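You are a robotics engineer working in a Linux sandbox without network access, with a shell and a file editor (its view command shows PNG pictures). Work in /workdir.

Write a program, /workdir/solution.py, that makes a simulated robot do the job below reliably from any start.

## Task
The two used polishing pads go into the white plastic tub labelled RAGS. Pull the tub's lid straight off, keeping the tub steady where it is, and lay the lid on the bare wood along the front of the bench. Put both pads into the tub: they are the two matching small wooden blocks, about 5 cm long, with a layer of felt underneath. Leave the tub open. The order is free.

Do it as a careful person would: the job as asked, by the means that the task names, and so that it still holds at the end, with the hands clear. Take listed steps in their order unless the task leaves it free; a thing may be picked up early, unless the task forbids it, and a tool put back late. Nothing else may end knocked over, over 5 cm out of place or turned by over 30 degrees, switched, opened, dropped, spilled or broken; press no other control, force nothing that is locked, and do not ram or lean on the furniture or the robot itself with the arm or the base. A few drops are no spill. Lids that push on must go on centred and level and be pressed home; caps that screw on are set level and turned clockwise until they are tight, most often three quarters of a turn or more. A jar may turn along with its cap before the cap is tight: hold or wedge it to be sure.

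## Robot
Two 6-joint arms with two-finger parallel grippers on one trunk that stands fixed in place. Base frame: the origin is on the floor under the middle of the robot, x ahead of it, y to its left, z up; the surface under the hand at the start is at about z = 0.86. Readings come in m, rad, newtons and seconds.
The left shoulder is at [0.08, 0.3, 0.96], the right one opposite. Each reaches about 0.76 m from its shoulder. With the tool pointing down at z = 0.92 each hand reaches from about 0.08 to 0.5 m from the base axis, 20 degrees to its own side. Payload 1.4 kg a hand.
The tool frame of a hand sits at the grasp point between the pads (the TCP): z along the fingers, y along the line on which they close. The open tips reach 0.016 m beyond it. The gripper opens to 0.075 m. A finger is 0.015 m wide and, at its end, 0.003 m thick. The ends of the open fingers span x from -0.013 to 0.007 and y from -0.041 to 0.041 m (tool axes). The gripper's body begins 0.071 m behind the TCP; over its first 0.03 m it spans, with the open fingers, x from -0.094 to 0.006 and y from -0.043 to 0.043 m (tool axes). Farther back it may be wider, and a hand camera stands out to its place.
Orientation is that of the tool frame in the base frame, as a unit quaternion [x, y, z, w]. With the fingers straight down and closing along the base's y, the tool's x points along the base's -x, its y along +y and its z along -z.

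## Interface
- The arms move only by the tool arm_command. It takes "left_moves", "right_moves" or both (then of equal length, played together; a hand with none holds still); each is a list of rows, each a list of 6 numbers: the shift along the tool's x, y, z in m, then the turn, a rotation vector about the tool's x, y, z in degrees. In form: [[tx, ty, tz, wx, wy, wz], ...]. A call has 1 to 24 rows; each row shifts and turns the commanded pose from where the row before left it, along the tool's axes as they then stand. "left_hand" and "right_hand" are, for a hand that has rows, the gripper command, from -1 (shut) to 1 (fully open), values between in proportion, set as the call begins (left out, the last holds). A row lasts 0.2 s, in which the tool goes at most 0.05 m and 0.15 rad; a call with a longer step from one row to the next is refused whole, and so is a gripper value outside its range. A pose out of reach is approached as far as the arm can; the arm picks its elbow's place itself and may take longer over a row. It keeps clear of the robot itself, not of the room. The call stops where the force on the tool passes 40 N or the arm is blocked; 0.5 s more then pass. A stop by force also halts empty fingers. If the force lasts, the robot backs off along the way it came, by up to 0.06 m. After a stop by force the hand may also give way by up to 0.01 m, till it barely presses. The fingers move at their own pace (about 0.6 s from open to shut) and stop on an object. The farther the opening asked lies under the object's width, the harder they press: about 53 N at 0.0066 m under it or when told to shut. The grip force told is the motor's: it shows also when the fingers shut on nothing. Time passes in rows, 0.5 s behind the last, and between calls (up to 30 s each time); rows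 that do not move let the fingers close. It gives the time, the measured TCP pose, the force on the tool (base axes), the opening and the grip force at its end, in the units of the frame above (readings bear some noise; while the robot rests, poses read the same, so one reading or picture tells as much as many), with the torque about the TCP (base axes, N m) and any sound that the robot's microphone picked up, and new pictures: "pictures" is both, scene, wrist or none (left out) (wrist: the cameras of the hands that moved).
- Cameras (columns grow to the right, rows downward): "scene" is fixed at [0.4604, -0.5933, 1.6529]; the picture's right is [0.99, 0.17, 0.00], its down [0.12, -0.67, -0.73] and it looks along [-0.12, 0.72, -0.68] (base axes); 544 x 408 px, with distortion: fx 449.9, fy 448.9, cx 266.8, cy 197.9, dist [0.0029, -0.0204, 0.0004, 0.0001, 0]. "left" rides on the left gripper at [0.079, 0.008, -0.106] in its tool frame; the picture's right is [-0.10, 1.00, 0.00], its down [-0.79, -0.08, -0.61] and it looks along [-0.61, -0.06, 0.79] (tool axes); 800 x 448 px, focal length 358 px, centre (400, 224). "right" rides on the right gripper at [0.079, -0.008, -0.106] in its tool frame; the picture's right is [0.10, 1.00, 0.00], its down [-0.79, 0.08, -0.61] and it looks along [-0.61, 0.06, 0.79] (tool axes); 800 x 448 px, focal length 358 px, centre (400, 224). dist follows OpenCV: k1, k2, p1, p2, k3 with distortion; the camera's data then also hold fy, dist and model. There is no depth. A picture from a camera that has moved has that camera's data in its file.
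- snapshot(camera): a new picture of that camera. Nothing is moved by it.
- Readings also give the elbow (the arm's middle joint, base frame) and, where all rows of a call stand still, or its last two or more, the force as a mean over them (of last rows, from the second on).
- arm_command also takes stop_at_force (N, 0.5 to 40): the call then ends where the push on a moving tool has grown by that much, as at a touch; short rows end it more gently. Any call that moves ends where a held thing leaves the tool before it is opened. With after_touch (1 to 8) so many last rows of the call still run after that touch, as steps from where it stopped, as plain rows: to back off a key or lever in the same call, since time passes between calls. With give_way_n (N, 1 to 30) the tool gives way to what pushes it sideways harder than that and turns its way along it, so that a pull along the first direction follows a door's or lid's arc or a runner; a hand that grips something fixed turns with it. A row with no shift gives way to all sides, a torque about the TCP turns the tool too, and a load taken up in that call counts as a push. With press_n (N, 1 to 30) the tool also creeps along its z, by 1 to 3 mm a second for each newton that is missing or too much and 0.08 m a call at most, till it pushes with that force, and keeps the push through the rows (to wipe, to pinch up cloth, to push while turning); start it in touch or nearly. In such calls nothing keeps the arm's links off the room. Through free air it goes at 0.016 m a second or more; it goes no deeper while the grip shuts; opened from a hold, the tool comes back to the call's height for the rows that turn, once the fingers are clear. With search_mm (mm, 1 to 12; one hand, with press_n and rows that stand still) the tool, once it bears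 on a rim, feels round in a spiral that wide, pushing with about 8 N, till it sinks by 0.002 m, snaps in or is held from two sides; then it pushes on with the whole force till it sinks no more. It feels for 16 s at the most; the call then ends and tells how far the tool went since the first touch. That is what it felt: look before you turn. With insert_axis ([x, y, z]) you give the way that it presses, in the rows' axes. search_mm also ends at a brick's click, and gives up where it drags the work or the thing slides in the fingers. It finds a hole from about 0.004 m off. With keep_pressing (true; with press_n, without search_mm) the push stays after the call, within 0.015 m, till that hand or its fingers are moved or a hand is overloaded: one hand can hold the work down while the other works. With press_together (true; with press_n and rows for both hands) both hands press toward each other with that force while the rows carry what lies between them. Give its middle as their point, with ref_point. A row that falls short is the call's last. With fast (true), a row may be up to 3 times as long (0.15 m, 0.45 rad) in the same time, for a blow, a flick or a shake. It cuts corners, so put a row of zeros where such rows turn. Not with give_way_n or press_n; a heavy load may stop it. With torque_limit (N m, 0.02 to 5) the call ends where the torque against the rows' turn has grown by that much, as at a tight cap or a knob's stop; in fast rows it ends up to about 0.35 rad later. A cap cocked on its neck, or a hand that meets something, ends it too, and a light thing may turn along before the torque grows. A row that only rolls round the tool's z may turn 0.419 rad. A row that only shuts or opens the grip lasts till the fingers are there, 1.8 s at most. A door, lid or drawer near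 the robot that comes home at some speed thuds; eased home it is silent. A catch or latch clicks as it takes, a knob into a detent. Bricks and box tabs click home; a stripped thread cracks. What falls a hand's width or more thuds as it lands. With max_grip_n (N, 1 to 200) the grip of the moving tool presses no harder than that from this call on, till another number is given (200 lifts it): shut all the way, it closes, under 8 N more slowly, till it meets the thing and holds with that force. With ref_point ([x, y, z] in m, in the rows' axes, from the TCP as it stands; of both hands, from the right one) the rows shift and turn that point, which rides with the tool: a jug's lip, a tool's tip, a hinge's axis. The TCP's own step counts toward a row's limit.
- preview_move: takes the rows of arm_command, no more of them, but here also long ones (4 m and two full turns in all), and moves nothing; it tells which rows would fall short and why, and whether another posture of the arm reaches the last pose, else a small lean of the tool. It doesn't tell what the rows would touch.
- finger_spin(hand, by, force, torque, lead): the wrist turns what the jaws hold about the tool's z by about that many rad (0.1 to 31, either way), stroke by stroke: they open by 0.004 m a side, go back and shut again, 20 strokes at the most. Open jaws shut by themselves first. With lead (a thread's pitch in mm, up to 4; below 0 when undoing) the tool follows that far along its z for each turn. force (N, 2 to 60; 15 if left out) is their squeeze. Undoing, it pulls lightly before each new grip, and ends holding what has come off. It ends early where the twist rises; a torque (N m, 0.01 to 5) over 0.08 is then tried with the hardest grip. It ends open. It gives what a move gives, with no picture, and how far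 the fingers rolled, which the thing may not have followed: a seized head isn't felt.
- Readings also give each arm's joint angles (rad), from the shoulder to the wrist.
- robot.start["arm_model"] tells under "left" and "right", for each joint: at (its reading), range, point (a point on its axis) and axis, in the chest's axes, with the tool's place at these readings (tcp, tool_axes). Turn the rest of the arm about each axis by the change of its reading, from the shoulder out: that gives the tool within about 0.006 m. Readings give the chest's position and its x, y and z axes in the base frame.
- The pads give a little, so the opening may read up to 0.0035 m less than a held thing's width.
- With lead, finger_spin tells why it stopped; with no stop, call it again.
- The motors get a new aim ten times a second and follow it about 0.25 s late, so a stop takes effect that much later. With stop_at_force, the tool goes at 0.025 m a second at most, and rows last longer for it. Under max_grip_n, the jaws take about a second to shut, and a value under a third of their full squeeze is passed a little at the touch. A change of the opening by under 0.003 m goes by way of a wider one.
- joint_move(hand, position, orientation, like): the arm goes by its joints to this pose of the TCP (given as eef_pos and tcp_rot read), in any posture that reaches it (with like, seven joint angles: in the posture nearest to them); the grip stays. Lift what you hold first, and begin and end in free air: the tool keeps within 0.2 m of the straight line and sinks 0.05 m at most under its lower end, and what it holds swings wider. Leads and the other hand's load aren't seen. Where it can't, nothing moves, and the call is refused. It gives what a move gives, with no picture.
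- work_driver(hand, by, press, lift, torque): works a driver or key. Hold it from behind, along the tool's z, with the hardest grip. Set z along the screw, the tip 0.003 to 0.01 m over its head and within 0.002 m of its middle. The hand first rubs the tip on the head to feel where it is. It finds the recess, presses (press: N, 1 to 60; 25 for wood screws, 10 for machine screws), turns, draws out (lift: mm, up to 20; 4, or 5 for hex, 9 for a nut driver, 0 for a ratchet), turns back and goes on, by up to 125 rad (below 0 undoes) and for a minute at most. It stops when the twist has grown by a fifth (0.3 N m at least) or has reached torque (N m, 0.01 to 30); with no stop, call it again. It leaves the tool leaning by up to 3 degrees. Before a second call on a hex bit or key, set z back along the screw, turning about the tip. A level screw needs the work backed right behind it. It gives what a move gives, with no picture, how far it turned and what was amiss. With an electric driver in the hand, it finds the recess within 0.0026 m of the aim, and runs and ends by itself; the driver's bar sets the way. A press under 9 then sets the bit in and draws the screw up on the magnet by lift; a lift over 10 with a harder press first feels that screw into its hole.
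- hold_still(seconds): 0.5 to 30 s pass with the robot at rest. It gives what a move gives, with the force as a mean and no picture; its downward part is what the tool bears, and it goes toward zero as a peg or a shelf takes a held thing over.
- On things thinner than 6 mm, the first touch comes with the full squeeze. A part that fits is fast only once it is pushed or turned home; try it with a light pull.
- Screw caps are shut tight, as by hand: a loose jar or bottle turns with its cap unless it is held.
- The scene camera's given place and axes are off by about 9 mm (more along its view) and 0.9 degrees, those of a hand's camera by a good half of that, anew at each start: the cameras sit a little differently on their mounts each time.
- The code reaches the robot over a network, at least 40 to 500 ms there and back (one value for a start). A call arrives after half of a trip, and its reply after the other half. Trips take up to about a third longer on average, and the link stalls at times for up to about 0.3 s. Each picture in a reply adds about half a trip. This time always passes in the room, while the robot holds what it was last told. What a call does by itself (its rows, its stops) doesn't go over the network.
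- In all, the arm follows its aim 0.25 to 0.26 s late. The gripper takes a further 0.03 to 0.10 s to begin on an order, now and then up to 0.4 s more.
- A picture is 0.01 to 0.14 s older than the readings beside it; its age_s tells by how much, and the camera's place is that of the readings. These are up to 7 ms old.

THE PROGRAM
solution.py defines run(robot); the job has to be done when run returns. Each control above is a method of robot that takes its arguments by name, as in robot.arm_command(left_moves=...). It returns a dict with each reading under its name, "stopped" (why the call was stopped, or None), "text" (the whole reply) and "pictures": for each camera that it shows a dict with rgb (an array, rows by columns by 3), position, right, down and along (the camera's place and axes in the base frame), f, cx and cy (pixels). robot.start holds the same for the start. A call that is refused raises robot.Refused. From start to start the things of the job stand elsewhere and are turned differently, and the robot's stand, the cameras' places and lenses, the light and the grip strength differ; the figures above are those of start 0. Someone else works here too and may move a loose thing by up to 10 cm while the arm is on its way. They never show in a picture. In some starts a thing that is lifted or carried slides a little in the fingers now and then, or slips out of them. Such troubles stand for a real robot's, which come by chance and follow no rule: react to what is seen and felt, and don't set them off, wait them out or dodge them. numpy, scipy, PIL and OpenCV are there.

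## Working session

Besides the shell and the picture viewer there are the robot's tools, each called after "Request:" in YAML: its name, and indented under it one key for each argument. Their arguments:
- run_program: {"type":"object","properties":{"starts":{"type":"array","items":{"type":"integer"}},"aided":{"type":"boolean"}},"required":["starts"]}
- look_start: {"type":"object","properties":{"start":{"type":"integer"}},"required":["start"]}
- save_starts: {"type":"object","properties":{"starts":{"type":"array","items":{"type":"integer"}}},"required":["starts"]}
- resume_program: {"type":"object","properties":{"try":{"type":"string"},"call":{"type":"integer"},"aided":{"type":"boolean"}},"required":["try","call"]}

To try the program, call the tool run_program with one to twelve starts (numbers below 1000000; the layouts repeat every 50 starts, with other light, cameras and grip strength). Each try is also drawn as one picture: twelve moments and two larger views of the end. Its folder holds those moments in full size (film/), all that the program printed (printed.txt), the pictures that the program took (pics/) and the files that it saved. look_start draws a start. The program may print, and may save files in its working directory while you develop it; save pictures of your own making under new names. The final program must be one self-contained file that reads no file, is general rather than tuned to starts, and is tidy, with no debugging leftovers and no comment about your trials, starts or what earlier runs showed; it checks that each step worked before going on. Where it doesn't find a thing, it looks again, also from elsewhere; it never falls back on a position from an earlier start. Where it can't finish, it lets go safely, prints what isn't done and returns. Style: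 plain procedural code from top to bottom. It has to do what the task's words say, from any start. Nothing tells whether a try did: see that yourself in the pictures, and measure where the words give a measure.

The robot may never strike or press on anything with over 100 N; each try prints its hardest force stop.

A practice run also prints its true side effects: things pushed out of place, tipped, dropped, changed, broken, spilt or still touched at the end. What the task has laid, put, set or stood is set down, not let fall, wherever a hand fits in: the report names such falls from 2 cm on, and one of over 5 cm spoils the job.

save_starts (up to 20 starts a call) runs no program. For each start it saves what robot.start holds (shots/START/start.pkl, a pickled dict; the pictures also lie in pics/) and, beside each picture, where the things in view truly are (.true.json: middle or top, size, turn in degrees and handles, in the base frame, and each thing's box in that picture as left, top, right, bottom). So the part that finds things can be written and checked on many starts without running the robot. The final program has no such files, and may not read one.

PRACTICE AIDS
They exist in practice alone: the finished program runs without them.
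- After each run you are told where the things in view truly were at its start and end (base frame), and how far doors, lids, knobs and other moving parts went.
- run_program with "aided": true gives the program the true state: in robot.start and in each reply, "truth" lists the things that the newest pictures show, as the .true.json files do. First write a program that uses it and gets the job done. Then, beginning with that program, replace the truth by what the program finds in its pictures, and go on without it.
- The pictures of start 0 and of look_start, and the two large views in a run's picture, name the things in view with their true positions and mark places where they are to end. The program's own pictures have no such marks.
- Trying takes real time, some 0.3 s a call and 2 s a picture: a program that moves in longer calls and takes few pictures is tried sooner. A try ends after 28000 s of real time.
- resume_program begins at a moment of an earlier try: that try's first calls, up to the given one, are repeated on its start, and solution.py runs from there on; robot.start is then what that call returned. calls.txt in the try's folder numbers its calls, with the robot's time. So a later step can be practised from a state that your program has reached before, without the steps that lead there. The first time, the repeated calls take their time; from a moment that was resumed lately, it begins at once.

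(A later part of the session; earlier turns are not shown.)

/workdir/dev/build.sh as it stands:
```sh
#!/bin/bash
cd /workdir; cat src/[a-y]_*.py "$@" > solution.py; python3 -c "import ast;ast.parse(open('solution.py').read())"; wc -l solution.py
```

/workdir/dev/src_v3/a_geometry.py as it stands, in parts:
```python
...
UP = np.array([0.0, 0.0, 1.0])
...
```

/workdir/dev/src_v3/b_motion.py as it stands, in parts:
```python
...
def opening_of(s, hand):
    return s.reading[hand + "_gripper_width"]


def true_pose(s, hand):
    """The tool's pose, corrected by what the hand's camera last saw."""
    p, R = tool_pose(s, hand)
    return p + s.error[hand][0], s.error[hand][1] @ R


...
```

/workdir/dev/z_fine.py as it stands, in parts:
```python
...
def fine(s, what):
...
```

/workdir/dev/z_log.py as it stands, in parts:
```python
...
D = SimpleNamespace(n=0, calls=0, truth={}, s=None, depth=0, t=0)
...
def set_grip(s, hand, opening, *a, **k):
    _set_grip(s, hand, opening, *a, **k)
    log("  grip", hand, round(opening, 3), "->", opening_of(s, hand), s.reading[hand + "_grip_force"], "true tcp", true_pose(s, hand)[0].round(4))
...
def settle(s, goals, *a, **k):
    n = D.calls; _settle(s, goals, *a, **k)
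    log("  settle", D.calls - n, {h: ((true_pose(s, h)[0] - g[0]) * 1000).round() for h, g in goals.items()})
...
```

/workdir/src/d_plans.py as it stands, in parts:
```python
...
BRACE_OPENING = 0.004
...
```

Request:
run_program:
  starts: [215,222,217,226,139,72,1,21]
  aided: true

```text
start 215: the program ran to its end; ended at 170 s after 136 calls; force stops 0; side effects: rag tub/cap is still touched; picture: runs/098_start215/film.png
truly, at the start (base frame, m): white tub middle [0.452, -0.003, 0.935], turned -33.0 degrees; felt oil pad middle [0.422, -0.263, 0.874], turned 90.0 degrees; felt wax pad middle [0.414, -0.135, 0.874], turned 145.0 degrees; sanding block middle [0.665, 0.27, 0.878], turned -2.0 degrees; oil dish middle [0.645, 0.18, 0.874], turned -90.0 degrees; white tub lid middle [0.452, -0.003, 1.014], turned -33.0 degrees; practice fingerboard middle [0.695, 0.465, 0.875], turned -90.0 degrees; bone nut blank middle [0.685, 0.095, 0.866], turned -82.0 degrees; fret hammer middle [0.725, 0.375, 0.87], turned 0.0 degrees; D tuning key middle [0.749, 0.165, 0.905], turned to -0.0 degrees (shut 0.0, open 360.0); pickup screw middle [0.638, -0.115, 0.869], turned -77.0 degrees; steel screw dish middle [0.645, -0.115, 0.872], turned -90.0 degrees; pickup screw middle [0.649, -0.118, 0.869], turned -109.0 degrees; A tuning key middle [0.749, 0.13, 0.914], turned to -0.0 degrees (shut 0.0, open 360.0); low E tuning key middle [0.749, 0.095, 0.922], turned to -0.0 degrees (shut 0.0, open 360.0)
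truly, at the end (base frame, m): white tub middle [0.453, 0.002, 0.935], turned -35.0 degrees; felt oil pad middle [0.422, -0.263, 0.874], turned 90.0 degrees; felt wax pad middle [0.414, -0.135, 0.874], turned 145.0 degrees; white tub lid middle [0.431, -0.012, 1.051], turned -34.0 degrees; oil dish middle [0.645, 0.18, 0.874], turned -90.0 degrees; bone nut blank middle [0.685, 0.095, 0.866], turned -82.0 degrees; pickup screw middle [0.638, -0.115, 0.869], turned -77.0 degrees; steel screw dish middle [0.645, -0.115, 0.872], turned -90.0 degrees; pickup screw middle [0.649, -0.118, 0.869], turned -109.0 degrees; sanding block middle [0.665, 0.27, 0.878], turned -2.0 degrees; low E tuning key middle [0.749, 0.095, 0.922], turned to -0.0 degrees (shut 0.0, open 360.0); A tuning key middle [0.749, 0.13, 0.914], turned to -0.0 degrees (shut 0.0, open 360.0); D tuning key middle [0.749, 0.165, 0.905], turned to -0.0 degrees (shut 0.0, open 360.0); guitar bridge middle [0.645, -0.215, 0.869], turned -10.0 degrees; old toothbrush middle [0.715, -0.12, 0.871], turned -88.0 degrees; cork neck rest middle [0.799, -0.025, 0.905], turned -90.0 degrees
truly, parts that move: D tuning key turns from 0 (shut) to 360 (open) degrees: -0 at the start, -0 to -0 on the way, -0 at the end; A tuning key turns from 0 (shut) to 360 (open) degrees: -0 at the start, -0 to -0 on the way, -0 at the end; low E tuning key turns from 0 (shut) to 360 (open) degrees: -0 at the start, -0 to -0 on the way, -0 at the end; first new fret slides from 0 (shut) to 2 (open) mm: 0 at the start, 0 to 0 on the way, 0 at the end; second new fret slides from 0 (shut) to 2 (open) mm: 0 at the start, 0 to 0 on the way, 0 at the end; pickup selector switch turns from -22 (shut) to 22 (open) degrees: -0 at the start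, -0 to -0 on the way, -0 at the end
Setback: stopped in row 5 (right hand): the held thing left the tool; the commanded pose is now the measured one.

start 222: the program ran to its end; ended at 301 s after 221 calls; force stops 0; side effects: rag tub/cap is still touched; picture: runs/098_start222/film.png
truly, at the start (base frame, m): white tub middle [0.529, 0.268, 0.935], turned 162.0 degrees; felt oil pad middle [0.552, 0.041, 0.874], turned -160.0 degrees; felt wax pad middle [0.589, -0.046, 0.874], turned 55.0 degrees; white tub lid middle [0.529, 0.268, 1.014], turned 162.0 degrees; oil dish middle [0.695, 0.28, 0.874], turned -90.0 degrees; sanding block middle [0.715, 0.37, 0.878], turned -2.0 degrees; steel screw dish middle [0.695, -0.015, 0.872], turned -90.0 degrees; bone nut blank middle [0.735, 0.195, 0.866], turned -82.0 degrees
truly, at the end (base frame, m): white tub middle [0.53, 0.271, 0.935], turned 169.0 degrees; felt oil pad middle [0.552, 0.041, 0.874], turned -160.0 degrees; felt wax pad middle [0.589, -0.046, 0.874], turned 55.0 degrees; white tub lid middle [0.515, 0.259, 1.047], turned 174.0 degrees; oil dish middle [0.695, 0.28, 0.874], turned -90.0 degrees; sanding block middle [0.715, 0.37, 0.878], turned -2.0 degrees; bone nut blank middle [0.735, 0.195, 0.866], turned -82.0 degrees; second new fret middle [0.701, 0.565, 0.894], slid to 0.0 (shut 0.0, open 0.002); low E tuning key middle [0.799, 0.195, 0.922], turned to -0.0 degrees (shut 0.0, open 360.0); A tuning key middle [0.799, 0.23, 0.914], turned to -0.0 degrees (shut 0.0, open 360.0); D tuning key middle [0.799, 0.265, 0.905], turned to -0.0 degrees (shut 0.0, open 360.0); third new fret middle [0.733, 0.565, 0.894], slid to 0.0 (shut 0.0, open 0.002); steel screw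 dish middle [0.695, -0.015, 0.872], turned -90.0 degrees; practice fingerboard middle [0.745, 0.565, 0.875], turned -90.0 degrees; fret hammer middle [0.775, 0.475, 0.87], turned 0.0 degrees; old toothbrush middle [0.765, -0.02, 0.871], turned -88.0 degrees
truly, parts that move: low E tuning key turns from 0 (shut) to 360 (open) degrees: -0 at the start, -0 to -0 on the way, -0 at the end; A tuning key turns from 0 (shut) to 360 (open) degrees: -0 at the start, -0 to -0 on the way, -0 at the end; D tuning key turns from 0 (shut) to 360 (open) degrees: -0 at the start, -0 to -0 on the way, -0 at the end; second new fret slides from 0 (shut) to 2 (open) mm: 0 at the start, 0 to 0 on the way, 0 at the end; third new fret slides from 0 (shut) to 2 (open) mm: 0 at the start, 0 to 0 on the way, 0 at the end; G tuning key turns from 0 (shut) to 360 (open) degrees: 0 at the start, 0 to 0 on the way, 0 at the end; high E tuning key turns from 0 (shut) to 360 (open) degrees: 0 at the start, 0 to 0 on the way, 0 at the end; B tuning key turns from 0 (shut) to 360 (open) degrees: 0 at the start, 0 to 0 on the way, 0 at the end
Setback: the right hand did not get hold of the lid.
Setback: stopped in row 6 (right hand): the held thing left the tool; the commanded pose is now the measured one.

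start 217: the program ran to its end; ended at 103 s after 79 calls; force stops 0; side effects: rag tub/cap is still touched; picture: runs/098_start217/film.png
truly, at the start (base frame, m): white tub middle [0.461, 0.195, 0.935], turned 167.0 degrees; felt oil pad middle [0.475, -0.159, 0.874], turned 134.0 degrees; felt wax pad middle [0.528, -0.037, 0.874], turned 98.0 degrees; white tub lid middle [0.461, 0.195, 1.014], turned 167.0 degrees; steel screw dish middle [0.645, -0.065, 0.872], turned -90.0 degrees; oil dish middle [0.645, 0.23, 0.874], turned -90.0 degrees; sanding block middle [0.665, 0.32, 0.878], turned -2.0 degrees; gold guitar middle [0.8, -0.251, 0.926], turned -90.0 degrees; practice fingerboard middle [0.695, 0.515, 0.875], turned -90.0 degrees
truly, at the end (base frame, m): white tub middle [0.462, 0.201, 0.935], turned 169.0 degrees; felt oil pad middle [0.475, -0.159, 0.874], turned 134.0 degrees; felt wax pad middle [0.528, -0.037, 0.874], turned 98.0 degrees; white tub lid middle [0.456, 0.182, 1.048], turned 168.0 degrees; oil dish middle [0.645, 0.23, 0.874], turned -90.0 degrees; sanding block middle [0.665, 0.32, 0.878], turned -2.0 degrees; bone nut blank middle [0.685, 0.145, 0.866], turned -82.0 degrees; low E tuning key middle [0.749, 0.145, 0.922], turned to -0.0 degrees (shut 0.0, open 360.0); A tuning key middle [0.749, 0.18, 0.914], turned to -0.0 degrees (shut 0.0, open 360.0); steel screw dish middle [0.645, -0.065, 0.872], turned -90.0 degrees; D tuning key middle [0.749, 0.215, 0.905], turned to -0.0 degrees (shut 0.0, open 360.0); fret hammer middle [0.725, 0.425, 0.87], turned 0.0 degrees; cork neck rest middle [0.799, 0.025, 0.905], turned -90.0 degrees
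truly, parts that move: low E tuning key turns from 0 (shut) to 360 (open) degrees: -0 at the start, -0 to -0 on the way, -0 at the end; A tuning key turns from 0 (shut) to 360 (open) degrees: -0 at the start, -0 to -0 on the way, -0 at the end; D tuning key turns from 0 (shut) to 360 (open) degrees: -0 at the start, -0 to -0 on the way, -0 at the end

start 226: the program ran to its end; ended at 129 s after 94 calls; force stops 0; side effects: rag tub/cap is still touched; picture: runs/098_start226/film.png
truly, at the start (base frame, m): white tub middle [0.507, 0.127, 0.935], turned -62.0 degrees; felt oil pad middle [0.569, -0.152, 0.874], turned 164.0 degrees; felt wax pad middle [0.433, -0.142, 0.874], turned -105.0 degrees; white tub lid middle [0.507, 0.127, 1.014], turned -62.0 degrees; second new fret middle [0.701, 0.565, 0.894], slid to 0.0 (shut 0.0, open 0.002); practice fingerboard middle [0.745, 0.565, 0.875], turned -90.0 degrees; fret hammer middle [0.775, 0.475, 0.87], turned 0.0 degrees
truly, at the end (base frame, m): white tub middle [0.513, 0.127, 0.935], turned -61.0 degrees; felt oil pad middle [0.569, -0.152, 0.874], turned 164.0 degrees; felt wax pad middle [0.433, -0.142, 0.874], turned -105.0 degrees; white tub lid middle [0.517, 0.111, 1.058], turned -58.0 degrees; bone nut blank middle [0.735, 0.195, 0.866], turned -82.0 degrees; oil dish middle [0.695, 0.28, 0.874], turned -90.0 degrees; low E tuning key middle [0.799, 0.195, 0.922], turned to -0.0 degrees (shut 0.0, open 360.0); A tuning key middle [0.799, 0.23, 0.914], turned to -0.0 degrees (shut 0.0, open 360.0); sanding block middle [0.715, 0.37, 0.878], turned -2.0 degrees
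truly, parts that move: second new fret slides from 0 (shut) to 2 (open) mm: 0 at the start, 0 to 0 on the way, 0 at the end; pickup selector switch turns from -22 (shut) to 22 (open) degrees: -0 at the start, -0 to -0 on the way, -0 at the end; low E tuning key turns from 0 (shut) to 360 (open) degrees: -0 at the start, -0 to -0 on the way, -0 at the end; A tuning key turns from 0 (shut) to 360 (open) degrees: -0 at the start, -0 to -0 on the way, -0 at the end; D tuning key turns from 0 (shut) to 360 (open) degrees: -0 at the start, -0 to -0 on the way, -0 at the end

start 139: the program ran to its end; ended at 120 s after 78 calls; force stops 0; side effects: rag tub/cap is still touched; picture: runs/098_start139/film.png
truly, at the start (base frame, m): white tub middle [0.53, 0.003, 0.935], turned 5.0 degrees; felt oil pad middle [0.482, -0.105, 0.874], turned -14.0 degrees; felt wax pad middle [0.442, -0.244, 0.874], turned 15.0 degrees; first new fret middle [0.667, 0.465, 0.894], slid to 0.0 (shut 0.0, open 0.002); sanding block middle [0.715, 0.27, 0.878], turned -2.0 degrees; oil dish middle [0.695, 0.18, 0.874], turned -90.0 degrees; second new fret middle [0.701, 0.465, 0.894], slid to 0.0 (shut 0.0, open 0.002); white tub lid middle [0.53, 0.003, 1.014], turned 5.0 degrees; third new fret middle [0.733, 0.465, 0.894], slid to 0.0 (shut 0.0, open 0.002); practice fingerboard middle [0.745, 0.465, 0.875], turned -90.0 degrees; bone nut blank middle [0.735, 0.095, 0.866], turned -82.0 degrees; guitar bridge middle [0.695, -0.215, 0.869], turned -10.0 degrees; fret hammer middle [0.775, 0.375, 0.87], turned 0.0 degrees; D tuning key middle [0.799, 0.165, 0.905], turned to -0.0 degrees (shut 0.0, open 360.0); steel screw dish middle [0.695, -0.115, 0.872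], turned -90.0 degrees; A tuning key middle [0.799, 0.13, 0.914], turned to -0.0 degrees (shut 0.0, open 360.0)
truly, at the end (base frame, m): white tub middle [0.534, 0.003, 0.935], turned 5.0 degrees; felt oil pad middle [0.482, -0.105, 0.874], turned -14.0 degrees; white tub lid middle [0.532, 0.023, 1.052], turned 5.0 degrees; pickup screw middle [0.688, -0.115, 0.869], turned -77.0 degrees; steel screw dish middle [0.695, -0.115, 0.872], turned -90.0 degrees; pickup screw middle [0.699, -0.118, 0.869], turned -109.0 degrees; guitar bridge middle [0.695, -0.215, 0.869], turned -10.0 degrees; oil dish middle [0.695, 0.18, 0.874], turned -90.0 degrees; bone nut blank middle [0.735, 0.095, 0.866], turned -82.0 degrees; low E tuning key middle [0.799, 0.095, 0.922], turned to -0.0 degrees (shut 0.0, open 360.0); old toothbrush middle [0.765, -0.12, 0.871], turned -88.0 degrees; A tuning key middle [0.799, 0.13, 0.914], turned to -0.0 degrees (shut 0.0, open 360.0); D tuning key middle [0.799, 0.165, 0.905], turned to -0.0 degrees (shut 0.0, open 360.0); sanding block middle [0.715, 0.27, 0.878], turned -2.0 degrees; cork neck rest middle [0.849, -0.025, 0.905], turned -90.0 degrees; high E tuning key middle [0.899, 0.095, 0.922], turned to 0.0 degrees (shut 0.0, open 360.0)
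truly, parts that move: first new fret slides from 0 (shut) to 2 (open) mm: 0 at the start, 0 to 0 on the way, 0 at the end; second new fret slides from 0 (shut) to 2 (open) mm: 0 at the start, 0 to 0 on the way, 0 at the end; third new fret slides from 0 (shut) to 2 (open) mm: 0 at the start, 0 to 0 on the way, 0 at the end; D tuning key turns from 0 (shut) to 360 (open) degrees: -0 at the start, -0 to -0 on the way, -0 at the end; A tuning key turns from 0 (shut) to 360 (open) degrees: -0 at the start, -0 to -0 on the way, -0 at the end; low E tuning key turns from 0 (shut) to 360 (open) degrees: -0 at the start, -0 to -0 on the way, -0 at the end; pickup selector switch turns from -22 (shut) to 22 (open) degrees: -0 at the start, -0 to -0 on the way, -0 at the end; high E tuning key turns from 0 (shut) to 360 (open) degrees: 0 at the start, 0 to 0 on the way, 0 at the end

start 72: the program ran to its end; ended at 134 s after 76 calls; force stops 0; side effects: rag tub/cap is still touched; picture: runs/098_start72/film.png
truly, at the start (base frame, m): white tub middle [0.529, 0.268, 0.935], turned 162.0 degrees; felt oil pad middle [0.552, 0.041, 0.874], turned -160.0 degrees; felt wax pad middle [0.589, -0.046, 0.874], turned 55.0 degrees; white tub lid middle [0.529, 0.268, 1.014], turned 162.0 degrees; oil dish middle [0.695, 0.28, 0.874], turned -90.0 degrees; sanding block middle [0.715, 0.37, 0.878], turned -2.0 degrees; pickup screw middle [0.699, -0.018, 0.869], turned -109.0 degrees; steel screw dish middle [0.695, -0.015, 0.872], turned -90.0 degrees; bone nut blank middle [0.735, 0.195, 0.866], turned -82.0 degrees
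truly, at the end (base frame, m): white tub middle [0.53, 0.27, 0.935], turned 163.0 degrees; felt oil pad middle [0.552, 0.041, 0.874], turned -160.0 degrees; felt wax pad middle [0.589, -0.046, 0.874], turned 55.0 degrees; white tub lid middle [0.519, 0.255, 1.048], turned 162.0 degrees; sanding block middle [0.715, 0.37, 0.878], turned -2.0 degrees; oil dish middle [0.695, 0.28, 0.874], turned -90.0 degrees; bone nut blank middle [0.735, 0.195, 0.866], turned -82.0 degrees; low E tuning key middle [0.799, 0.195, 0.922], turned to -0.0 degrees (shut 0.0, open 360.0); A tuning key middle [0.799, 0.23, 0.914], turned to -0.0 degrees (shut 0.0, open 360.0); D tuning key middle [0.799, 0.265, 0.905], turned to -0.0 degrees (shut 0.0, open 360.0); steel screw dish middle [0.695, -0.015, 0.872], turned -90.0 degrees; practice fingerboard middle [0.745, 0.565, 0.875], turned -90.0 degrees; pickup screw middle [0.699, -0.018, 0.869], turned -109.0 degrees; fret hammer middle [0.775, 0.475, 0.87], turned 0.0 degrees; old toothbrush middle [0.765, -0.02, 0.871], turned -88.0 degrees; cork neck rest middle [0.849, 0.075, 0.905], turned -90.0 degrees
truly, parts that move: low E tuning key turns from 0 (shut) to 360 (open) degrees: -0 at the start, -0 to -0 on the way, -0 at the end; A tuning key turns from 0 (shut) to 360 (open) degrees: -0 at the start, -0 to -0 on the way, -0 at the end; D tuning key turns from 0 (shut) to 360 (open) degrees: -0 at the start, -0 to -0 on the way, -0 at the end; G tuning key turns from 0 (shut) to 360 (open) degrees: 0 at the start, 0 to 0 on the way, 0 at the end

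start 1: the program ran to its end; ended at 125 s after 79 calls; force stops 0; side effects: rag tub/cap is still touched; picture: runs/098_start1/film.png
truly, at the start (base frame, m): white tub middle [0.504, 0.07, 0.935], turned -154.0 degrees; felt oil pad middle [0.55, -0.181, 0.874], turned -114.0 degrees; felt wax pad middle [0.471, -0.132, 0.874], turned 111.0 degrees; white tub lid middle [0.504, 0.07, 1.014], turned -154.0 degrees; oil dish middle [0.695, 0.23, 0.874], turned -90.0 degrees; sanding block middle [0.715, 0.32, 0.878], turned -2.0 degrees; guitar bridge middle [0.695, -0.165, 0.869], turned -10.0 degrees; pickup selector switch middle [0.75, -0.334, 0.967], turned to -0.0 degrees (shut -22.0, open 22.0); green buffing compound bar middle [0.753, -0.218, 0.871], turned -84.0 degrees; bone nut blank middle [0.735, 0.145, 0.866], turned -82.0 degrees; steel screw dish middle [0.695, -0.065, 0.872], turned -90.0 degrees; practice fingerboard middle [0.745, 0.515, 0.875], turned -90.0 degrees; D tuning key middle [0.799, 0.215, 0.905], turned to -0.0 degrees (shut 0.0, open 360.0); A tuning key middle [0.799, 0.18, 0.914], turned to -0.0 degrees (shut 0.0, open 360.0); low E tuning key middle [0.799, 0.145, 0.922], turned to -0.0 degrees (shut 0.0, open 360.0); old toothbrush middle [0.765, -0.07, 0.871], turned -88.0 degrees
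truly, at the end (base frame, m): white tub middle [0.509, 0.067, 0.935], turned -152.0 degrees; bench front strip top [0.505, -0.6, 0.86], turned -90.0 degrees; felt oil pad middle [0.55, -0.181, 0.874], turned -114.0 degrees; felt wax pad middle [0.471, -0.132, 0.874], turned 111.0 degrees; white tub lid middle [0.501, 0.081, 1.048], turned -153.0 degrees; pickup screw middle [0.688, -0.065, 0.869], turned -77.0 degrees; steel screw dish middle [0.695, -0.065, 0.872], turned -90.0 degrees; guitar bridge middle [0.695, -0.165, 0.869], turned -10.0 degrees; old toothbrush middle [0.765, -0.07, 0.871], turned -88.0 degrees; oil dish middle [0.695, 0.23, 0.874], turned -90.0 degrees; bone nut blank middle [0.735, 0.145, 0.866], turned -82.0 degrees; green buffing compound bar middle [0.753, -0.218, 0.871], turned -84.0 degrees; low E tuning key middle [0.799, 0.145, 0.922], turned to -0.0 degrees (shut 0.0, open 360.0); sanding block middle [0.715, 0.32, 0.878], turned -2.0 degrees; A tuning key middle [0.799, 0.18, 0.914], turned to -0.0 degrees (shut 0.0, open 360.0); D tuning key middle [0.799, 0.215, 0.905], turned to -0.0 degrees (shut 0.0, open 360.0)
truly, parts that move: pickup selector switch turns from -22 (shut) to 22 (open) degrees: -0 at the start, -0 to -0 on the way, -0 at the end; D tuning key turns from 0 (shut) to 360 (open) degrees: -0 at the start, -0 to -0 on the way, -0 at the end; A tuning key turns from 0 (shut) to 360 (open) degrees: -0 at the start, -0 to -0 on the way, -0 at the end; low E tuning key turns from 0 (shut) to 360 (open) degrees: -0 at the start, -0 to -0 on the way, -0 at the end; first new fret slides from 0 (shut) to 2 (open) mm: 0 at the start, 0 to 0 on the way, 0 at the end; second new fret slides from 0 (shut) to 2 (open) mm: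 0 at the start, 0 to 0 on the way, 0 at the end; third new fret slides from 0 (shut) to 2 (open) mm: 0 at the start, 0 to 0 on the way, 0 at the end

start 21: the program ran to its end; ended at 93 s after 64 calls; force stops 0; side effects: rag tub/cap is still touched; picture: runs/098_start21/film.png
truly, at the start (base frame, m): white tub middle [0.487, -0.035, 0.935], turned -140.0 degrees; felt oil pad middle [0.472, -0.2, 0.874], turned -175.0 degrees; felt wax pad middle [0.537, -0.166, 0.874], turned 92.0 degrees; guitar bridge middle [0.645, -0.265, 0.869], turned -10.0 degrees; steel screw dish middle [0.645, -0.165, 0.872], turned -90.0 degrees; white tub lid middle [0.487, -0.035, 1.014], turned -140.0 degrees
truly, at the end (base frame, m): white tub middle [0.486, -0.037, 0.935], turned -144.0 degrees; felt oil pad middle [0.472, -0.2, 0.874], turned -175.0 degrees; felt wax pad middle [0.537, -0.166, 0.874], turned 92.0 degrees; white tub lid middle [0.474, -0.022, 1.05], turned -144.0 degrees; pickup screw middle [0.638, -0.165, 0.869], turned -77.0 degrees; steel screw dish middle [0.645, -0.165, 0.872], turned -90.0 degrees; pickup screw middle [0.649, -0.168, 0.869], turned -109.0 degrees; guitar bridge middle [0.645, -0.265, 0.869], turned -10.0 degrees; old toothbrush middle [0.715, -0.17, 0.871], turned -88.0 degrees; oil dish middle [0.645, 0.13, 0.874], turned -90.0 degrees; bone nut blank middle [0.685, 0.045, 0.866], turned -82.0 degrees; low E tuning key middle [0.749, 0.045, 0.922], turned to -0.0 degrees (shut 0.0, open 360.0); cork neck rest middle [0.799, -0.075, 0.905], turned -90.0 degrees; A tuning key middle [0.749, 0.08, 0.914], turned to -0.0 degrees (shut 0.0, open 360.0); D tuning key middle [0.749, 0.115, 0.905],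 turned to -0.0 degrees (shut 0.0, open 360.0)
truly, parts that move: first new fret slides from 0 (shut) to 2 (open) mm: 0 at the start, 0 to 0 on the way, 0 at the end; second new fret slides from 0 (shut) to 2 (open) mm: 0 at the start, 0 to 0 on the way, 0 at the end; pickup selector switch turns from -22 (shut) to 22 (open) degrees: -0 at the start, -0 to -0 on the way, -0 at the end; low E tuning key turns from 0 (shut) to 360 (open) degrees: -0 at the start, -0 to -0 on the way, -0 at the end; A tuning key turns from 0 (shut) to 360 (open) degrees: -0 at the start, -0 to -0 on the way, -0 at the end; D tuning key turns from 0 (shut) to 360 (open) degrees: -0 at the start, -0 to -0 on the way, -0 at the end
```

```bash
cd /workdir; cp dev/final_v3.py solution.py; for n in 215 222; do echo "== $n"; head -34 runs/098_start$n/fine.txt; done; for n in 217 226 139 72 1 21; do echo "== $n"; grep -v "lift sett" runs/098_start$n/fine.txt | head -11; done
```

```text
== 215
loos grip15    in +0 l +0 y +0 t0 z1 tub+0t0 | tip in-0.7 z-9.6 w14.3 f0
loos grip21    in -1 l +1 y +0 t3 z3 tub+0t0 | tip in-0.7 z-7.1 w21.3 f0
loos grip4     in +0 l +0 y +0 t0 z1 tub-1t0 | tip in-1.8 z-8.6 w4.8 f0
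draw settle    in +0 l +0 y +0 t0 z1 tub-1t0 | tip in-10.5 z+5.7 w25.8 f0
draw settle    in +0 l +0 y +0 t0 z1 tub+2t0 | tip in+1.3 z+6.8 w25.8 f0
draw grip0     in +1 l +1 y +0 t1 z1 tub+2t1 | tip in+2.2 z+5.2 w6.2 f12
draw settle    in+13 l +1 y +7 t0 z0 tub+2t0 | tip in+3.0 z+15.9 w0.0 f30
draw settle    in+13 l +1 y +7 t0 z0 tub+2t0 | tip in-59.7 z-10.6 w3.9 f0
loos settle    in+13 l +1 y +7 t0 z0 tub+2t0 | tip in-9.7 z-17.3 w3.9 f0
loos settle    in+13 l +1 y +6 t0 z0 tub+1t0 | tip in-0.1 z-16.9 w3.9 f0
loos grip11    in+13 l +1 y +6 t0 z0 tub+0t0 | tip in+0.2 z-15.2 w10.9 f0
loos grip4     in+13 l +1 y +6 t0 z0 tub+1t0 | tip in-0.8 z-17.6 w3.9 f0
push settle    in+13 l +1 y +6 t0 z0 tub+1t0 | tip in-0.7 z-17.6 w3.9 f0
push settle    in+13 l +1 y +6 t0 z0 tub+1t0 | tip in-0.7 z-17.6 w3.9 f0
push settle    in +2 l +5 y +1 t0 z0 tub+1t0 | tip in-0.8 z-17.6 w3.9 f0
push settle    in -4 l +6 y +1 t3 z2 tub+4t3 | tip in-0.9 z-17.7 w3.9 f0
push settle    in -9 l+10 y +3 t0 z0 tub+9t0 | tip in-1.0 z-17.7 w3.9 f0
push settle    in -9 l+10 y +3 t0 z0 tub+9t0 | tip in-1.0 z-17.7 w3.9 f0
push settle    in -8 l+10 y +3 t0 z0 tub+9t0 | tip in-1.0 z-17.7 w3.9 f0
push settle    in -7 l+11 y +3 t0 z0 tub+4t0 | tip in-1.0 z-17.6 w3.9 f0
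lid_ settle    in -8 l+10 y +3 t0 z0 tub+3t0 | tip in-39.7 z+4.0 w25.8 f0
lid_ settle    in -8 l+10 y +3 t0 z0 tub+3t0 | tip in-15.1 z+3.7 w25.8 f0
lid_ grip0     in -8 l+10 y +3 t0 z0 tub+3t0 | tip in-14.4 z+1.8 w0.6 f0
lid_ grip26    in -8 l+10 y +3 t0 z0 tub+3t0 | tip in-14.3 z+1.9 w26.6 f0
draw settle    in -8 l+10 y +2 t0 z0 tub+3t0 | tip in-9.9 z+5.8 w26.6 f0
draw settle    in -8 l+10 y +2 t0 z0 tub+4t0 | tip in+0.1 z+6.6 w26.3 f0
draw grip0     in -6 l+10 y +3 t1 z1 tub+4t0 | tip in+0.3 z+4.5 w6.4 f9
draw settle    in -7 l+11 y +2 t1 z10 tub+4t0 | tip in+0.2 z+14.3 w6.4 f9
draw settle    in-26 l+13 y +2 t1 z6 tub+4t0 | tip in-20.5 z+10.3 w6.4 f9
draw grip26    in-27 l+13 y +2 t0 z0 tub+4t0 | tip in-21.2 z+10.7 w26.6 f0
lift settle    in-26 l+13 y +1 t0 z0 tub+3t0 | tip in-13.2 z+3.6 w26.6 f0
lift settle    in-26 l+13 y +1 t0 z0 tub+3t0 | tip in-4.1 z+4.0 w26.6 f0
lift grip0     in-26 l+13 y +1 t0 z0 tub+3t0 | tip in-4.0 z+2.8 w6.2 f51
lift settle    in-25 l+12 y +2 t0 z36 tub+3t0 | tip in-4.7 z+40.1 w6.2 f51
== 222
loos grip15    in +1 l +0 y +0 t0 z1 tub+0t0 | tip in-0.3 z-8.7 w15.0 f0
loos grip22    in -1 l +3 y -4 t5 z3 tub+1t0 | tip in-0.6 z-6.3 w22.0 f0
loos grip4     in +0 l +3 y -4 t0 z0 tub+1t0 | tip in-1.6 z-8.0 w4.2 f0
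draw settle    in +0 l +3 y -4 t0 z0 tub+1t0 | tip in-9.4 z+7.7 w26.2 f0
draw settle    in +3 l +4 y -3 t0 z0 tub+1t0 | tip in+0.6 z+7.6 w26.2 f0
draw grip0     in +6 l +3 y -3 t0 z0 tub+0t0 | tip in+0.9 z+7.0 w0.0 f7
draw settle    in +5 l +4 y -2 t0 z0 tub+0t0 | tip in-59.7 z-10.3 w3.8 f0
loos settle    in +6 l +4 y -2 t0 z0 tub-1t0 | tip in-9.3 z-17.0 w3.8 f0
loos settle    in +5 l +4 y -3 t0 z0 tub+1t0 | tip in-0.5 z-17.9 w3.8 f0
loos grip11    in +6 l +3 y -3 t0 z0 tub+1t0 | tip in-0.2 z-15.3 w10.9 f0
loos grip4     in +5 l +3 y -3 t0 z-1 tub+1t0 | tip in-0.8 z-16.7 w3.8 f0
push settle    in +6 l +4 y -3 t0 z0 tub+0t0 | tip in-0.7 z-16.8 w3.8 f0
push settle    in +6 l +4 y -3 t0 z0 tub+0t0 | tip in-0.7 z-16.8 w3.8 f0
push settle    in +6 l +4 y -3 t0 z0 tub+0t0 | tip in-0.8 z-16.9 w3.8 f0
push settle    in +2 l +4 y -3 t1 z0 tub+0t0 | tip in-1.1 z-17.1 w3.8 f0
push settle    in +1 l +4 y -3 t0 z0 tub+0t0 | tip in-1.0 z-17.2 w3.8 f0
push settle    in +1 l +4 y -3 t0 z0 tub+0t0 | tip in-1.4 z-17.1 w3.8 f0
push settle    in +1 l +4 y -3 t0 z0 tub+0t0 | tip in-1.4 z-17.2 w3.8 f0
push settle    in +1 l +4 y -3 t0 z0 tub+0t0 | tip in-1.3 z-17.2 w3.8 f0
lid_ settle    in -0 l +4 y -3 t0 z0 tub+0t0 | tip in-40.4 z+2.5 w25.9 f0
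lid_ settle    in -0 l +4 y -3 t0 z0 tub+0t0 | tip in-15.8 z+4.0 w25.9 f0
lid_ grip0     in -0 l +4 y -3 t0 z0 tub+0t0 | tip in-15.1 z+2.7 w0.0 f36
lid_ grip26    in -0 l +4 y -3 t0 z0 tub+0t0 | tip in-15.1 z+2.6 w25.9 f0
draw settle    in -0 l +4 y -4 t0 z0 tub+0t0 | tip in-9.8 z+0.6 w25.9 f0
draw settle    in +2 l +4 y -3 t1 z0 tub+0t1 | tip in+1.1 z+6.3 w25.9 f0
draw grip0     in +3 l +4 y -3 t1 z1 tub+3t1 | tip in+2.2 z+5.9 w6.3 f12
draw settle    in+17 l +4 y +0 t0 z0 tub+2t0 | tip in+3.2 z+12.6 w0.0 f33
loos settle    in+17 l +4 y +0 t0 z0 tub+2t0 | tip in-10.2 z-18.6 w3.8 f0
loos settle    in+17 l +3 y +0 t0 z0 tub+3t0 | tip in+0.1 z-21.4 w3.8 f0
loos grip11    in+17 l +4 y +0 t0 z0 tub+4t0 | tip in+1.4 z-22.0 w11.2 f0
loos grip4     in+17 l +4 y +0 t0 z0 tub+4t0 | tip in-2.0 z-23.0 w3.8 f0
push settle    in+17 l +4 y +0 t0 z0 tub+4t0 | tip in-2.0 z-22.7 w3.8 f0
push settle    in+17 l +4 y +0 t0 z0 tub+4t0 | tip in-2.0 z-22.6 w3.8 f0
push settle    in +7 l +4 y +2 t0 z0 tub+4t0 | tip in-1.9 z-22.5 w3.8 f0
== 217
loos grip19    in +0 l +0 y +0 t0 z1 tub+0t0 | tip in+0.6 z-11.0 w18.7 f0
loos grip26    in -1 l +1 y +0 t4 z4 tub+0t0 | tip in+0.3 z-8.7 w25.7 f0
loos grip4     in +0 l +0 y +0 t0 z1 tub+0t0 | tip in-1.5 z-9.8 w3.5 f0
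draw settle    in +0 l +0 y +0 t0 z1 tub+0t0 | tip in-10.0 z+8.3 w25.5 f0
draw settle    in -0 l +1 y +0 t0 z1 tub+0t0 | tip in+0.8 z+3.4 w25.5 f1
draw grip0     in +0 l +0 y +0 t0 z1 tub+1t0 | tip in+1.0 z+4.6 w6.3 f13
draw settle    in +0 l -1 y +0 t2 z8 tub+1t0 | tip in+1.0 z+13.5 w6.3 f14
draw settle    in-20 l +2 y +0 t1 z6 tub+1t0 | tip in-21.2 z+11.0 w6.3 f14
draw grip26    in-21 l +2 y +0 t0 z0 tub+1t0 | tip in-21.7 z+12.7 w26.2 f0
lift grip0     in-20 l +2 y +0 t0 z1 tub+0t0 | tip in-5.4 z+4.2 w6.0 f59
== 226
loos grip15    in +0 l -0 y +0 t0 z1 tub+0t0 | tip in+1.3 z-4.9 w14.6 f0
loos grip22    in -1 l +0 y +0 t3 z3 tub+0t0 | tip in+1.3 z-2.7 w21.6 f0
loos grip4     in +0 l -0 y +2 t0 z1 tub-0t0 | tip in-5.3 z-6.7 w3.4 f0
draw settle    in +0 l -0 y +2 t0 z1 tub-0t0 | tip in-12.1 z+7.4 w26.4 f0
draw settle    in +0 l -0 y +2 t0 z1 tub-0t0 | tip in-3.1 z+8.4 w26.4 f0
draw grip0     in +0 l +1 y +2 t3 z3 tub-0t0 | tip in-2.6 z+7.1 w6.0 f14
draw settle    in +9 l +3 y +2 t2 z8 tub-1t0 | tip in+3.6 z+17.3 w6.0 f13
draw settle    in-16 l +5 y +2 t2 z5 tub-1t0 | tip in-24.4 z+12.5 w6.0 f13
draw grip26    in-16 l +5 y +2 t0 z0 tub-1t0 | tip in-24.4 z+12.8 w25.9 f0
lift grip0     in-16 l +5 y +2 t2 z2 tub-1t0 | tip in-6.6 z+8.2 w6.0 f58
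== 139
loos grip15    in +1 l -0 y +0 t1 z0 tub+0t0 | tip in-0.6 z-9.5 w15.1 f0
loos grip22    in +0 l +0 y +0 t3 z3 tub+0t0 | tip in-0.7 z-8.6 w21.8 f0
loos grip4     in +0 l +0 y +1 t0 z1 tub+0t0 | tip in-2.9 z-8.9 w4.1 f0
draw settle    in +0 l +0 y +1 t0 z1 tub+0t0 | tip in-12.4 z+9.4 w26.2 f0
draw settle    in +0 l +0 y +0 t0 z1 tub+1t0 | tip in-0.8 z+5.3 w26.2 f0
draw grip0     in +0 l +0 y +0 t0 z1 tub+2t0 | tip in-0.3 z+5.3 w6.1 f14
draw settle    in +3 l -2 y -1 t1 z11 tub+2t0 | tip in+0.0 z+16.5 w6.1 f14
draw settle    in-21 l -1 y +0 t1 z7 tub+2t0 | tip in-24.0 z+12.3 w6.1 f14
draw grip26    in-20 l -1 y +0 t0 z0 tub+1t0 | tip in-23.8 z+13.3 w26.2 f0
lift grip0     in-20 l -1 y +0 t1 z0 tub+1t0 | tip in-6.1 z+4.2 w6.0 f59
== 72
loos grip11    in +0 l +0 y +0 t1 z1 tub+0t0 | tip in-0.2 z-6.1 w10.5 f0
loos grip18    in +0 l +0 y +0 t4 z4 tub+0t0 | tip in-0.4 z-3.9 w17.3 f0
loos grip4     in +0 l +0 y +0 t0 z1 tub+0t0 | tip in-1.3 z-4.4 w4.9 f0
draw settle    in +0 l +0 y +0 t0 z1 tub+0t0 | tip in-10.1 z+3.0 w25.8 f0
draw settle    in +0 l +0 y +0 t0 z1 tub+1t0 | tip in+1.0 z+6.4 w25.8 f0
draw grip0     in +1 l +0 y +0 t0 z1 tub+1t0 | tip in+2.0 z+5.6 w6.1 f14
draw settle    in +2 l +1 y +0 t1 z14 tub+1t0 | tip in+2.5 z+19.2 w6.1 f14
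draw settle    in-19 l +4 y +0 t1 z6 tub+1t0 | tip in-20.2 z+11.3 w6.1 f14
draw grip26    in-19 l +4 y +0 t0 z0 tub+1t0 | tip in-20.7 z+11.5 w26.2 f0
lift grip0     in-19 l +4 y +0 t0 z0 tub+1t0 | tip in-4.1 z+3.1 w6.1 f56
== 1
loos grip19    in +0 l +0 y +0 t0 z1 tub+0t0 | tip in-0.4 z-9.9 w19.2 f0
loos grip26    in +0 l +0 y +0 t4 z3 tub+0t0 | tip in-0.9 z-7.8 w26.0 f0
loos grip4     in +0 l +1 y +0 t0 z1 tub+0t0 | tip in-2.3 z-11.6 w4.3 f0
draw settle    in +0 l +0 y +0 t0 z1 tub+0t0 | tip in-10.8 z+5.4 w26.2 f0
draw settle    in +0 l +0 y +1 t0 z1 tub+0t0 | tip in-0.3 z+5.9 w26.5 f0
draw grip0     in +0 l +0 y +0 t0 z1 tub+2t0 | tip in+0.6 z+6.5 w6.0 f14
draw settle    in -1 l -2 y -1 t1 z11 tub+2t0 | tip in-0.2 z+18.7 w6.0 f14
draw settle    in-19 l -2 y -1 t1 z7 tub+2t0 | tip in-19.4 z+13.0 w6.0 f14
draw grip26    in-20 l -2 y -1 t0 z0 tub+2t0 | tip in-19.5 z+13.4 w26.0 f0
lift grip0     in-16 l -1 y -1 t0 z0 tub-0t0 | tip in-7.3 z+4.6 w6.0 f59
== 21
loos grip19    in +0 l +0 y +0 t0 z1 tub+0t0 | tip in-0.0 z-12.0 w19.0 f0
loos grip26    in +0 l +0 y +0 t4 z3 tub+0t0 | tip in-0.5 z-9.8 w25.8 f0
loos grip4     in +0 l +0 y +0 t0 z1 tub+0t0 | tip in-2.1 z-11.6 w4.2 f0
draw settle    in +0 l +0 y +0 t0 z1 tub+0t0 | tip in-11.1 z+4.3 w26.2 f0
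draw settle    in +0 l +0 y +1 t0 z1 tub+2t0 | tip in+1.2 z+5.1 w26.2 f0
draw grip0     in +1 l -1 y +0 t0 z1 tub+2t0 | tip in+1.5 z+4.4 w6.1 f14
draw settle    in +1 l +0 y +0 t1 z11 tub+2t0 | tip in+1.7 z+15.1 w6.1 f14
draw settle    in-19 l -1 y +0 t0 z6 tub+2t0 | tip in-19.7 z+9.8 w6.1 f14
draw grip26    in-20 l -1 y +0 t0 z0 tub+2t0 | tip in-19.8 z+11.4 w26.2 f0
lift grip0     in-20 l -1 y +1 t1 z0 tub+2t0 | tip in-5.0 z+3.2 w6.1 f57
```

```bash
cd /workdir; cat > dev/z_drag.py <<'EOF'
# experiment: draw the lid while it rests on the upper finger
_loosen = loosen_lid
def loosen_lid(s, plan):
    _loosen(s, plan)
    hand = plan.hand; D.stage = "draw_lid"
    fine(s, "released")
    set_grip(s, hand, opening_of(s, hand) + 0.006, rest=1)
    p, R = true_pose(s, hand)
    for d in (0.005, 0.012, 0.024):
        settle(s, {hand: (p - d * plan.inward + 0.002 * UP, R)}, 0.004, tries=1)
    set_grip(s, hand, BRACE_OPENING, rest=1)
    raise Done
EOF
dev/build.sh dev/z_log.py dev/z_fine.py dev/z_drag.py
```

```text
1757 solution.py
```

Request:
run_program:
  starts: [222,217,226,21]
  aided: true

```text
start 222: the program ran to its end; ended at 81 s after 53 calls; force stops 0; side effects: none; picture: runs/099_start222/film.png
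truly, at the start (base frame, m): white tub middle [0.529, 0.268, 0.935], turned 162.0 degrees; felt oil pad middle [0.552, 0.041, 0.874], turned -160.0 degrees; felt wax pad middle [0.589, -0.046, 0.874], turned 55.0 degrees; white tub lid middle [0.529, 0.268, 1.014], turned 162.0 degrees; oil dish middle [0.695, 0.28, 0.874], turned -90.0 degrees; sanding block middle [0.715, 0.37, 0.878], turned -2.0 degrees; steel screw dish middle [0.695, -0.015, 0.872], turned -90.0 degrees; bone nut blank middle [0.735, 0.195, 0.866], turned -82.0 degrees
truly, at the end (base frame, m): white tub middle [0.532, 0.268, 0.935], turned 162.0 degrees; felt oil pad middle [0.552, 0.041, 0.874], turned -160.0 degrees; felt wax pad middle [0.589, -0.046, 0.874], turned 55.0 degrees; white tub lid middle [0.532, 0.269, 1.015], turned 161.0 degrees; oil dish middle [0.695, 0.28, 0.874], turned -90.0 degrees; sanding block middle [0.715, 0.37, 0.878], turned -2.0 degrees; bone nut blank middle [0.735, 0.195, 0.866], turned -82.0 degrees; D tuning key middle [0.799, 0.265, 0.905], turned to -0.0 degrees (shut 0.0, open 360.0); A tuning key middle [0.799, 0.23, 0.914], turned to -0.0 degrees (shut 0.0, open 360.0); low E tuning key middle [0.799, 0.195, 0.922], turned to -0.0 degrees (shut 0.0, open 360.0); second new fret middle [0.701, 0.565, 0.894], slid to 0.0 (shut 0.0, open 0.002); steel screw dish middle [0.695, -0.015, 0.872], turned -90.0 degrees; fret hammer middle [0.775, 0.475, 0.87], turned 0.0 degrees; third new fret middle [0.733, 0.565, 0.894], slid to 0.0 (shut 0.0, open 0.002); practice fingerboard middle [0.745, 0.565, 0.875], turned -90.0 degrees; old toothbrush middle [0.765, -0.02, 0.871], turned -88.0 degrees
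truly, parts that move: low E tuning key turns from 0 (shut) to 360 (open) degrees: -0 at the start, -0 to -0 on the way, -0 at the end; A tuning key turns from 0 (shut) to 360 (open) degrees: -0 at the start, -0 to -0 on the way, -0 at the end; D tuning key turns from 0 (shut) to 360 (open) degrees: -0 at the start, -0 to -0 on the way, -0 at the end; second new fret slides from 0 (shut) to 2 (open) mm: 0 at the start, 0 to 0 on the way, 0 at the end; third new fret slides from 0 (shut) to 2 (open) mm: 0 at the start, 0 to 0 on the way, 0 at the end

start 217: the program ran to its end; ended at 60 s after 42 calls; force stops 0; side effects: rag tub is still touched; picture: runs/099_start217/film.png
truly, at the start (base frame, m): white tub middle [0.461, 0.195, 0.935], turned 167.0 degrees; felt oil pad middle [0.475, -0.159, 0.874], turned 134.0 degrees; felt wax pad middle [0.528, -0.037, 0.874], turned 98.0 degrees; white tub lid middle [0.461, 0.195, 1.014], turned 167.0 degrees; steel screw dish middle [0.645, -0.065, 0.872], turned -90.0 degrees; oil dish middle [0.645, 0.23, 0.874], turned -90.0 degrees; sanding block middle [0.665, 0.32, 0.878], turned -2.0 degrees; gold guitar middle [0.8, -0.251, 0.926], turned -90.0 degrees; practice fingerboard middle [0.695, 0.515, 0.875], turned -90.0 degrees
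truly, at the end (base frame, m): white tub middle [0.463, 0.2, 0.935], turned 166.0 degrees; felt oil pad middle [0.475, -0.159, 0.874], turned 134.0 degrees; felt wax pad middle [0.528, -0.037, 0.874], turned 98.0 degrees; white tub lid middle [0.463, 0.2, 1.015], turned 167.0 degrees; oil dish middle [0.645, 0.23, 0.874], turned -90.0 degrees; sanding block middle [0.665, 0.32, 0.878], turned -2.0 degrees; bone nut blank middle [0.685, 0.145, 0.866], turned -82.0 degrees; D tuning key middle [0.749, 0.215, 0.905], turned to -0.0 degrees (shut 0.0, open 360.0); A tuning key middle [0.749, 0.18, 0.914], turned to -0.0 degrees (shut 0.0, open 360.0); steel screw dish middle [0.645, -0.065, 0.872], turned -90.0 degrees; low E tuning key middle [0.749, 0.145, 0.922], turned to -0.0 degrees (shut 0.0, open 360.0); fret hammer middle [0.725, 0.425, 0.87], turned 0.0 degrees; cork neck rest middle [0.799, 0.025, 0.905], turned -90.0 degrees
truly, parts that move: low E tuning key turns from 0 (shut) to 360 (open) degrees: -0 at the start, -0 to -0 on the way, -0 at the end; A tuning key turns from 0 (shut) to 360 (open) degrees: -0 at the start, -0 to -0 on the way, -0 at the end; D tuning key turns from 0 (shut) to 360 (open) degrees: -0 at the start, -0 to -0 on the way, -0 at the end

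start 226: the program ran to its end; ended at 98 s after 68 calls; force stops 0; side effects: none; picture: runs/099_start226/film.png
truly, at the start (base frame, m): white tub middle [0.507, 0.127, 0.935], turned -62.0 degrees; felt oil pad middle [0.569, -0.152, 0.874], turned 164.0 degrees; felt wax pad middle [0.433, -0.142, 0.874], turned -105.0 degrees; white tub lid middle [0.507, 0.127, 1.014], turned -62.0 degrees; second new fret middle [0.701, 0.565, 0.894], slid to 0.0 (shut 0.0, open 0.002); practice fingerboard middle [0.745, 0.565, 0.875], turned -90.0 degrees; fret hammer middle [0.775, 0.475, 0.87], turned 0.0 degrees
truly, at the end (base frame, m): white tub middle [0.509, 0.123, 0.935], turned -64.0 degrees; felt oil pad middle [0.569, -0.152, 0.874], turned 164.0 degrees; white tub lid middle [0.527, 0.135, 1.014], turned -82.0 degrees; oil dish middle [0.695, 0.28, 0.874], turned -90.0 degrees; bone nut blank middle [0.735, 0.195, 0.866], turned -82.0 degrees; low E tuning key middle [0.799, 0.195, 0.922], turned to -0.0 degrees (shut 0.0, open 360.0); sanding block middle [0.715, 0.37, 0.878], turned -2.0 degrees; A tuning key middle [0.799, 0.23, 0.914], turned to -0.0 degrees (shut 0.0, open 360.0)
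truly, parts that move: second new fret slides from 0 (shut) to 2 (open) mm: 0 at the start, 0 to 0 on the way, 0 at the end; pickup selector switch turns from -22 (shut) to 22 (open) degrees: -0 at the start, -0 to -0 on the way, -0 at the end; low E tuning key turns from 0 (shut) to 360 (open) degrees: -0 at the start, -0 to -0 on the way, -0 at the end; A tuning key turns from 0 (shut) to 360 (open) degrees: -0 at the start, -0 to -0 on the way, -0 at the end; first new fret slides from 0 (shut) to 2 (open) mm: 0 at the start, 0 to 0 on the way, 0 at the end; D tuning key turns from 0 (shut) to 360 (open) degrees: -0 at the start, -0 to -0 on the way, -0 at the end

start 21: the program ran to its end; ended at 67 s after 42 calls; force stops 0; side effects: rag tub is still touched; picture: runs/099_start21/film.png
truly, at the start (base frame, m): white tub middle [0.487, -0.035, 0.935], turned -140.0 degrees; felt oil pad middle [0.472, -0.2, 0.874], turned -175.0 degrees; felt wax pad middle [0.537, -0.166, 0.874], turned 92.0 degrees; guitar bridge middle [0.645, -0.265, 0.869], turned -10.0 degrees; steel screw dish middle [0.645, -0.165, 0.872], turned -90.0 degrees; white tub lid middle [0.487, -0.035, 1.014], turned -140.0 degrees
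truly, at the end (base frame, m): white tub middle [0.486, -0.038, 0.935], turned -146.0 degrees; felt wax pad middle [0.537, -0.166, 0.874], turned 92.0 degrees; white tub lid middle [0.486, -0.038, 1.015], turned -144.0 degrees; pickup screw middle [0.638, -0.165, 0.869], turned -77.0 degrees; steel screw dish middle [0.645, -0.165, 0.872], turned -90.0 degrees; pickup screw middle [0.649, -0.168, 0.869], turned -109.0 degrees; old toothbrush middle [0.715, -0.17, 0.871], turned -88.0 degrees; bone nut blank middle [0.685, 0.045, 0.866], turned -82.0 degrees; guitar bridge middle [0.645, -0.265, 0.869], turned -10.0 degrees; oil dish middle [0.645, 0.13, 0.874], turned -90.0 degrees; low E tuning key middle [0.749, 0.045, 0.922], turned to -0.0 degrees (shut 0.0, open 360.0); A tuning key middle [0.749, 0.08, 0.914], turned to -0.0 degrees (shut 0.0, open 360.0); cork neck rest middle [0.799, -0.075, 0.905], turned -90.0 degrees; D tuning key middle [0.749, 0.115, 0.905], turned to -0.0 degrees (shut 0.0, open 360.0); green buffing compound bar middle [0.703, -0.318, 0.871], turned -84.0 degrees; pickup selector switch middle [0.7, -0.434, 0.967], turned to -0.0 degrees (shut -22.0, open 22.0)
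truly, parts that move: first new fret slides from 0 (shut) to 2 (open) mm: 0 at the start, 0 to 0 on the way, 0 at the end; second new fret slides from 0 (shut) to 2 (open) mm: 0 at the start, 0 to 0 on the way, 0 at the end; pickup selector switch turns from -22 (shut) to 22 (open) degrees: -0 at the start, -0 to -0 on the way, -0 at the end; low E tuning key turns from 0 (shut) to 360 (open) degrees: -0 at the start, -0 to -0 on the way, -0 at the end; A tuning key turns from 0 (shut) to 360 (open) degrees: -0 at the start, -0 to -0 on the way, -0 at the end; D tuning key turns from 0 (shut) to 360 (open) degrees: -0 at the start, -0 to -0 on the way, -0 at the end
```

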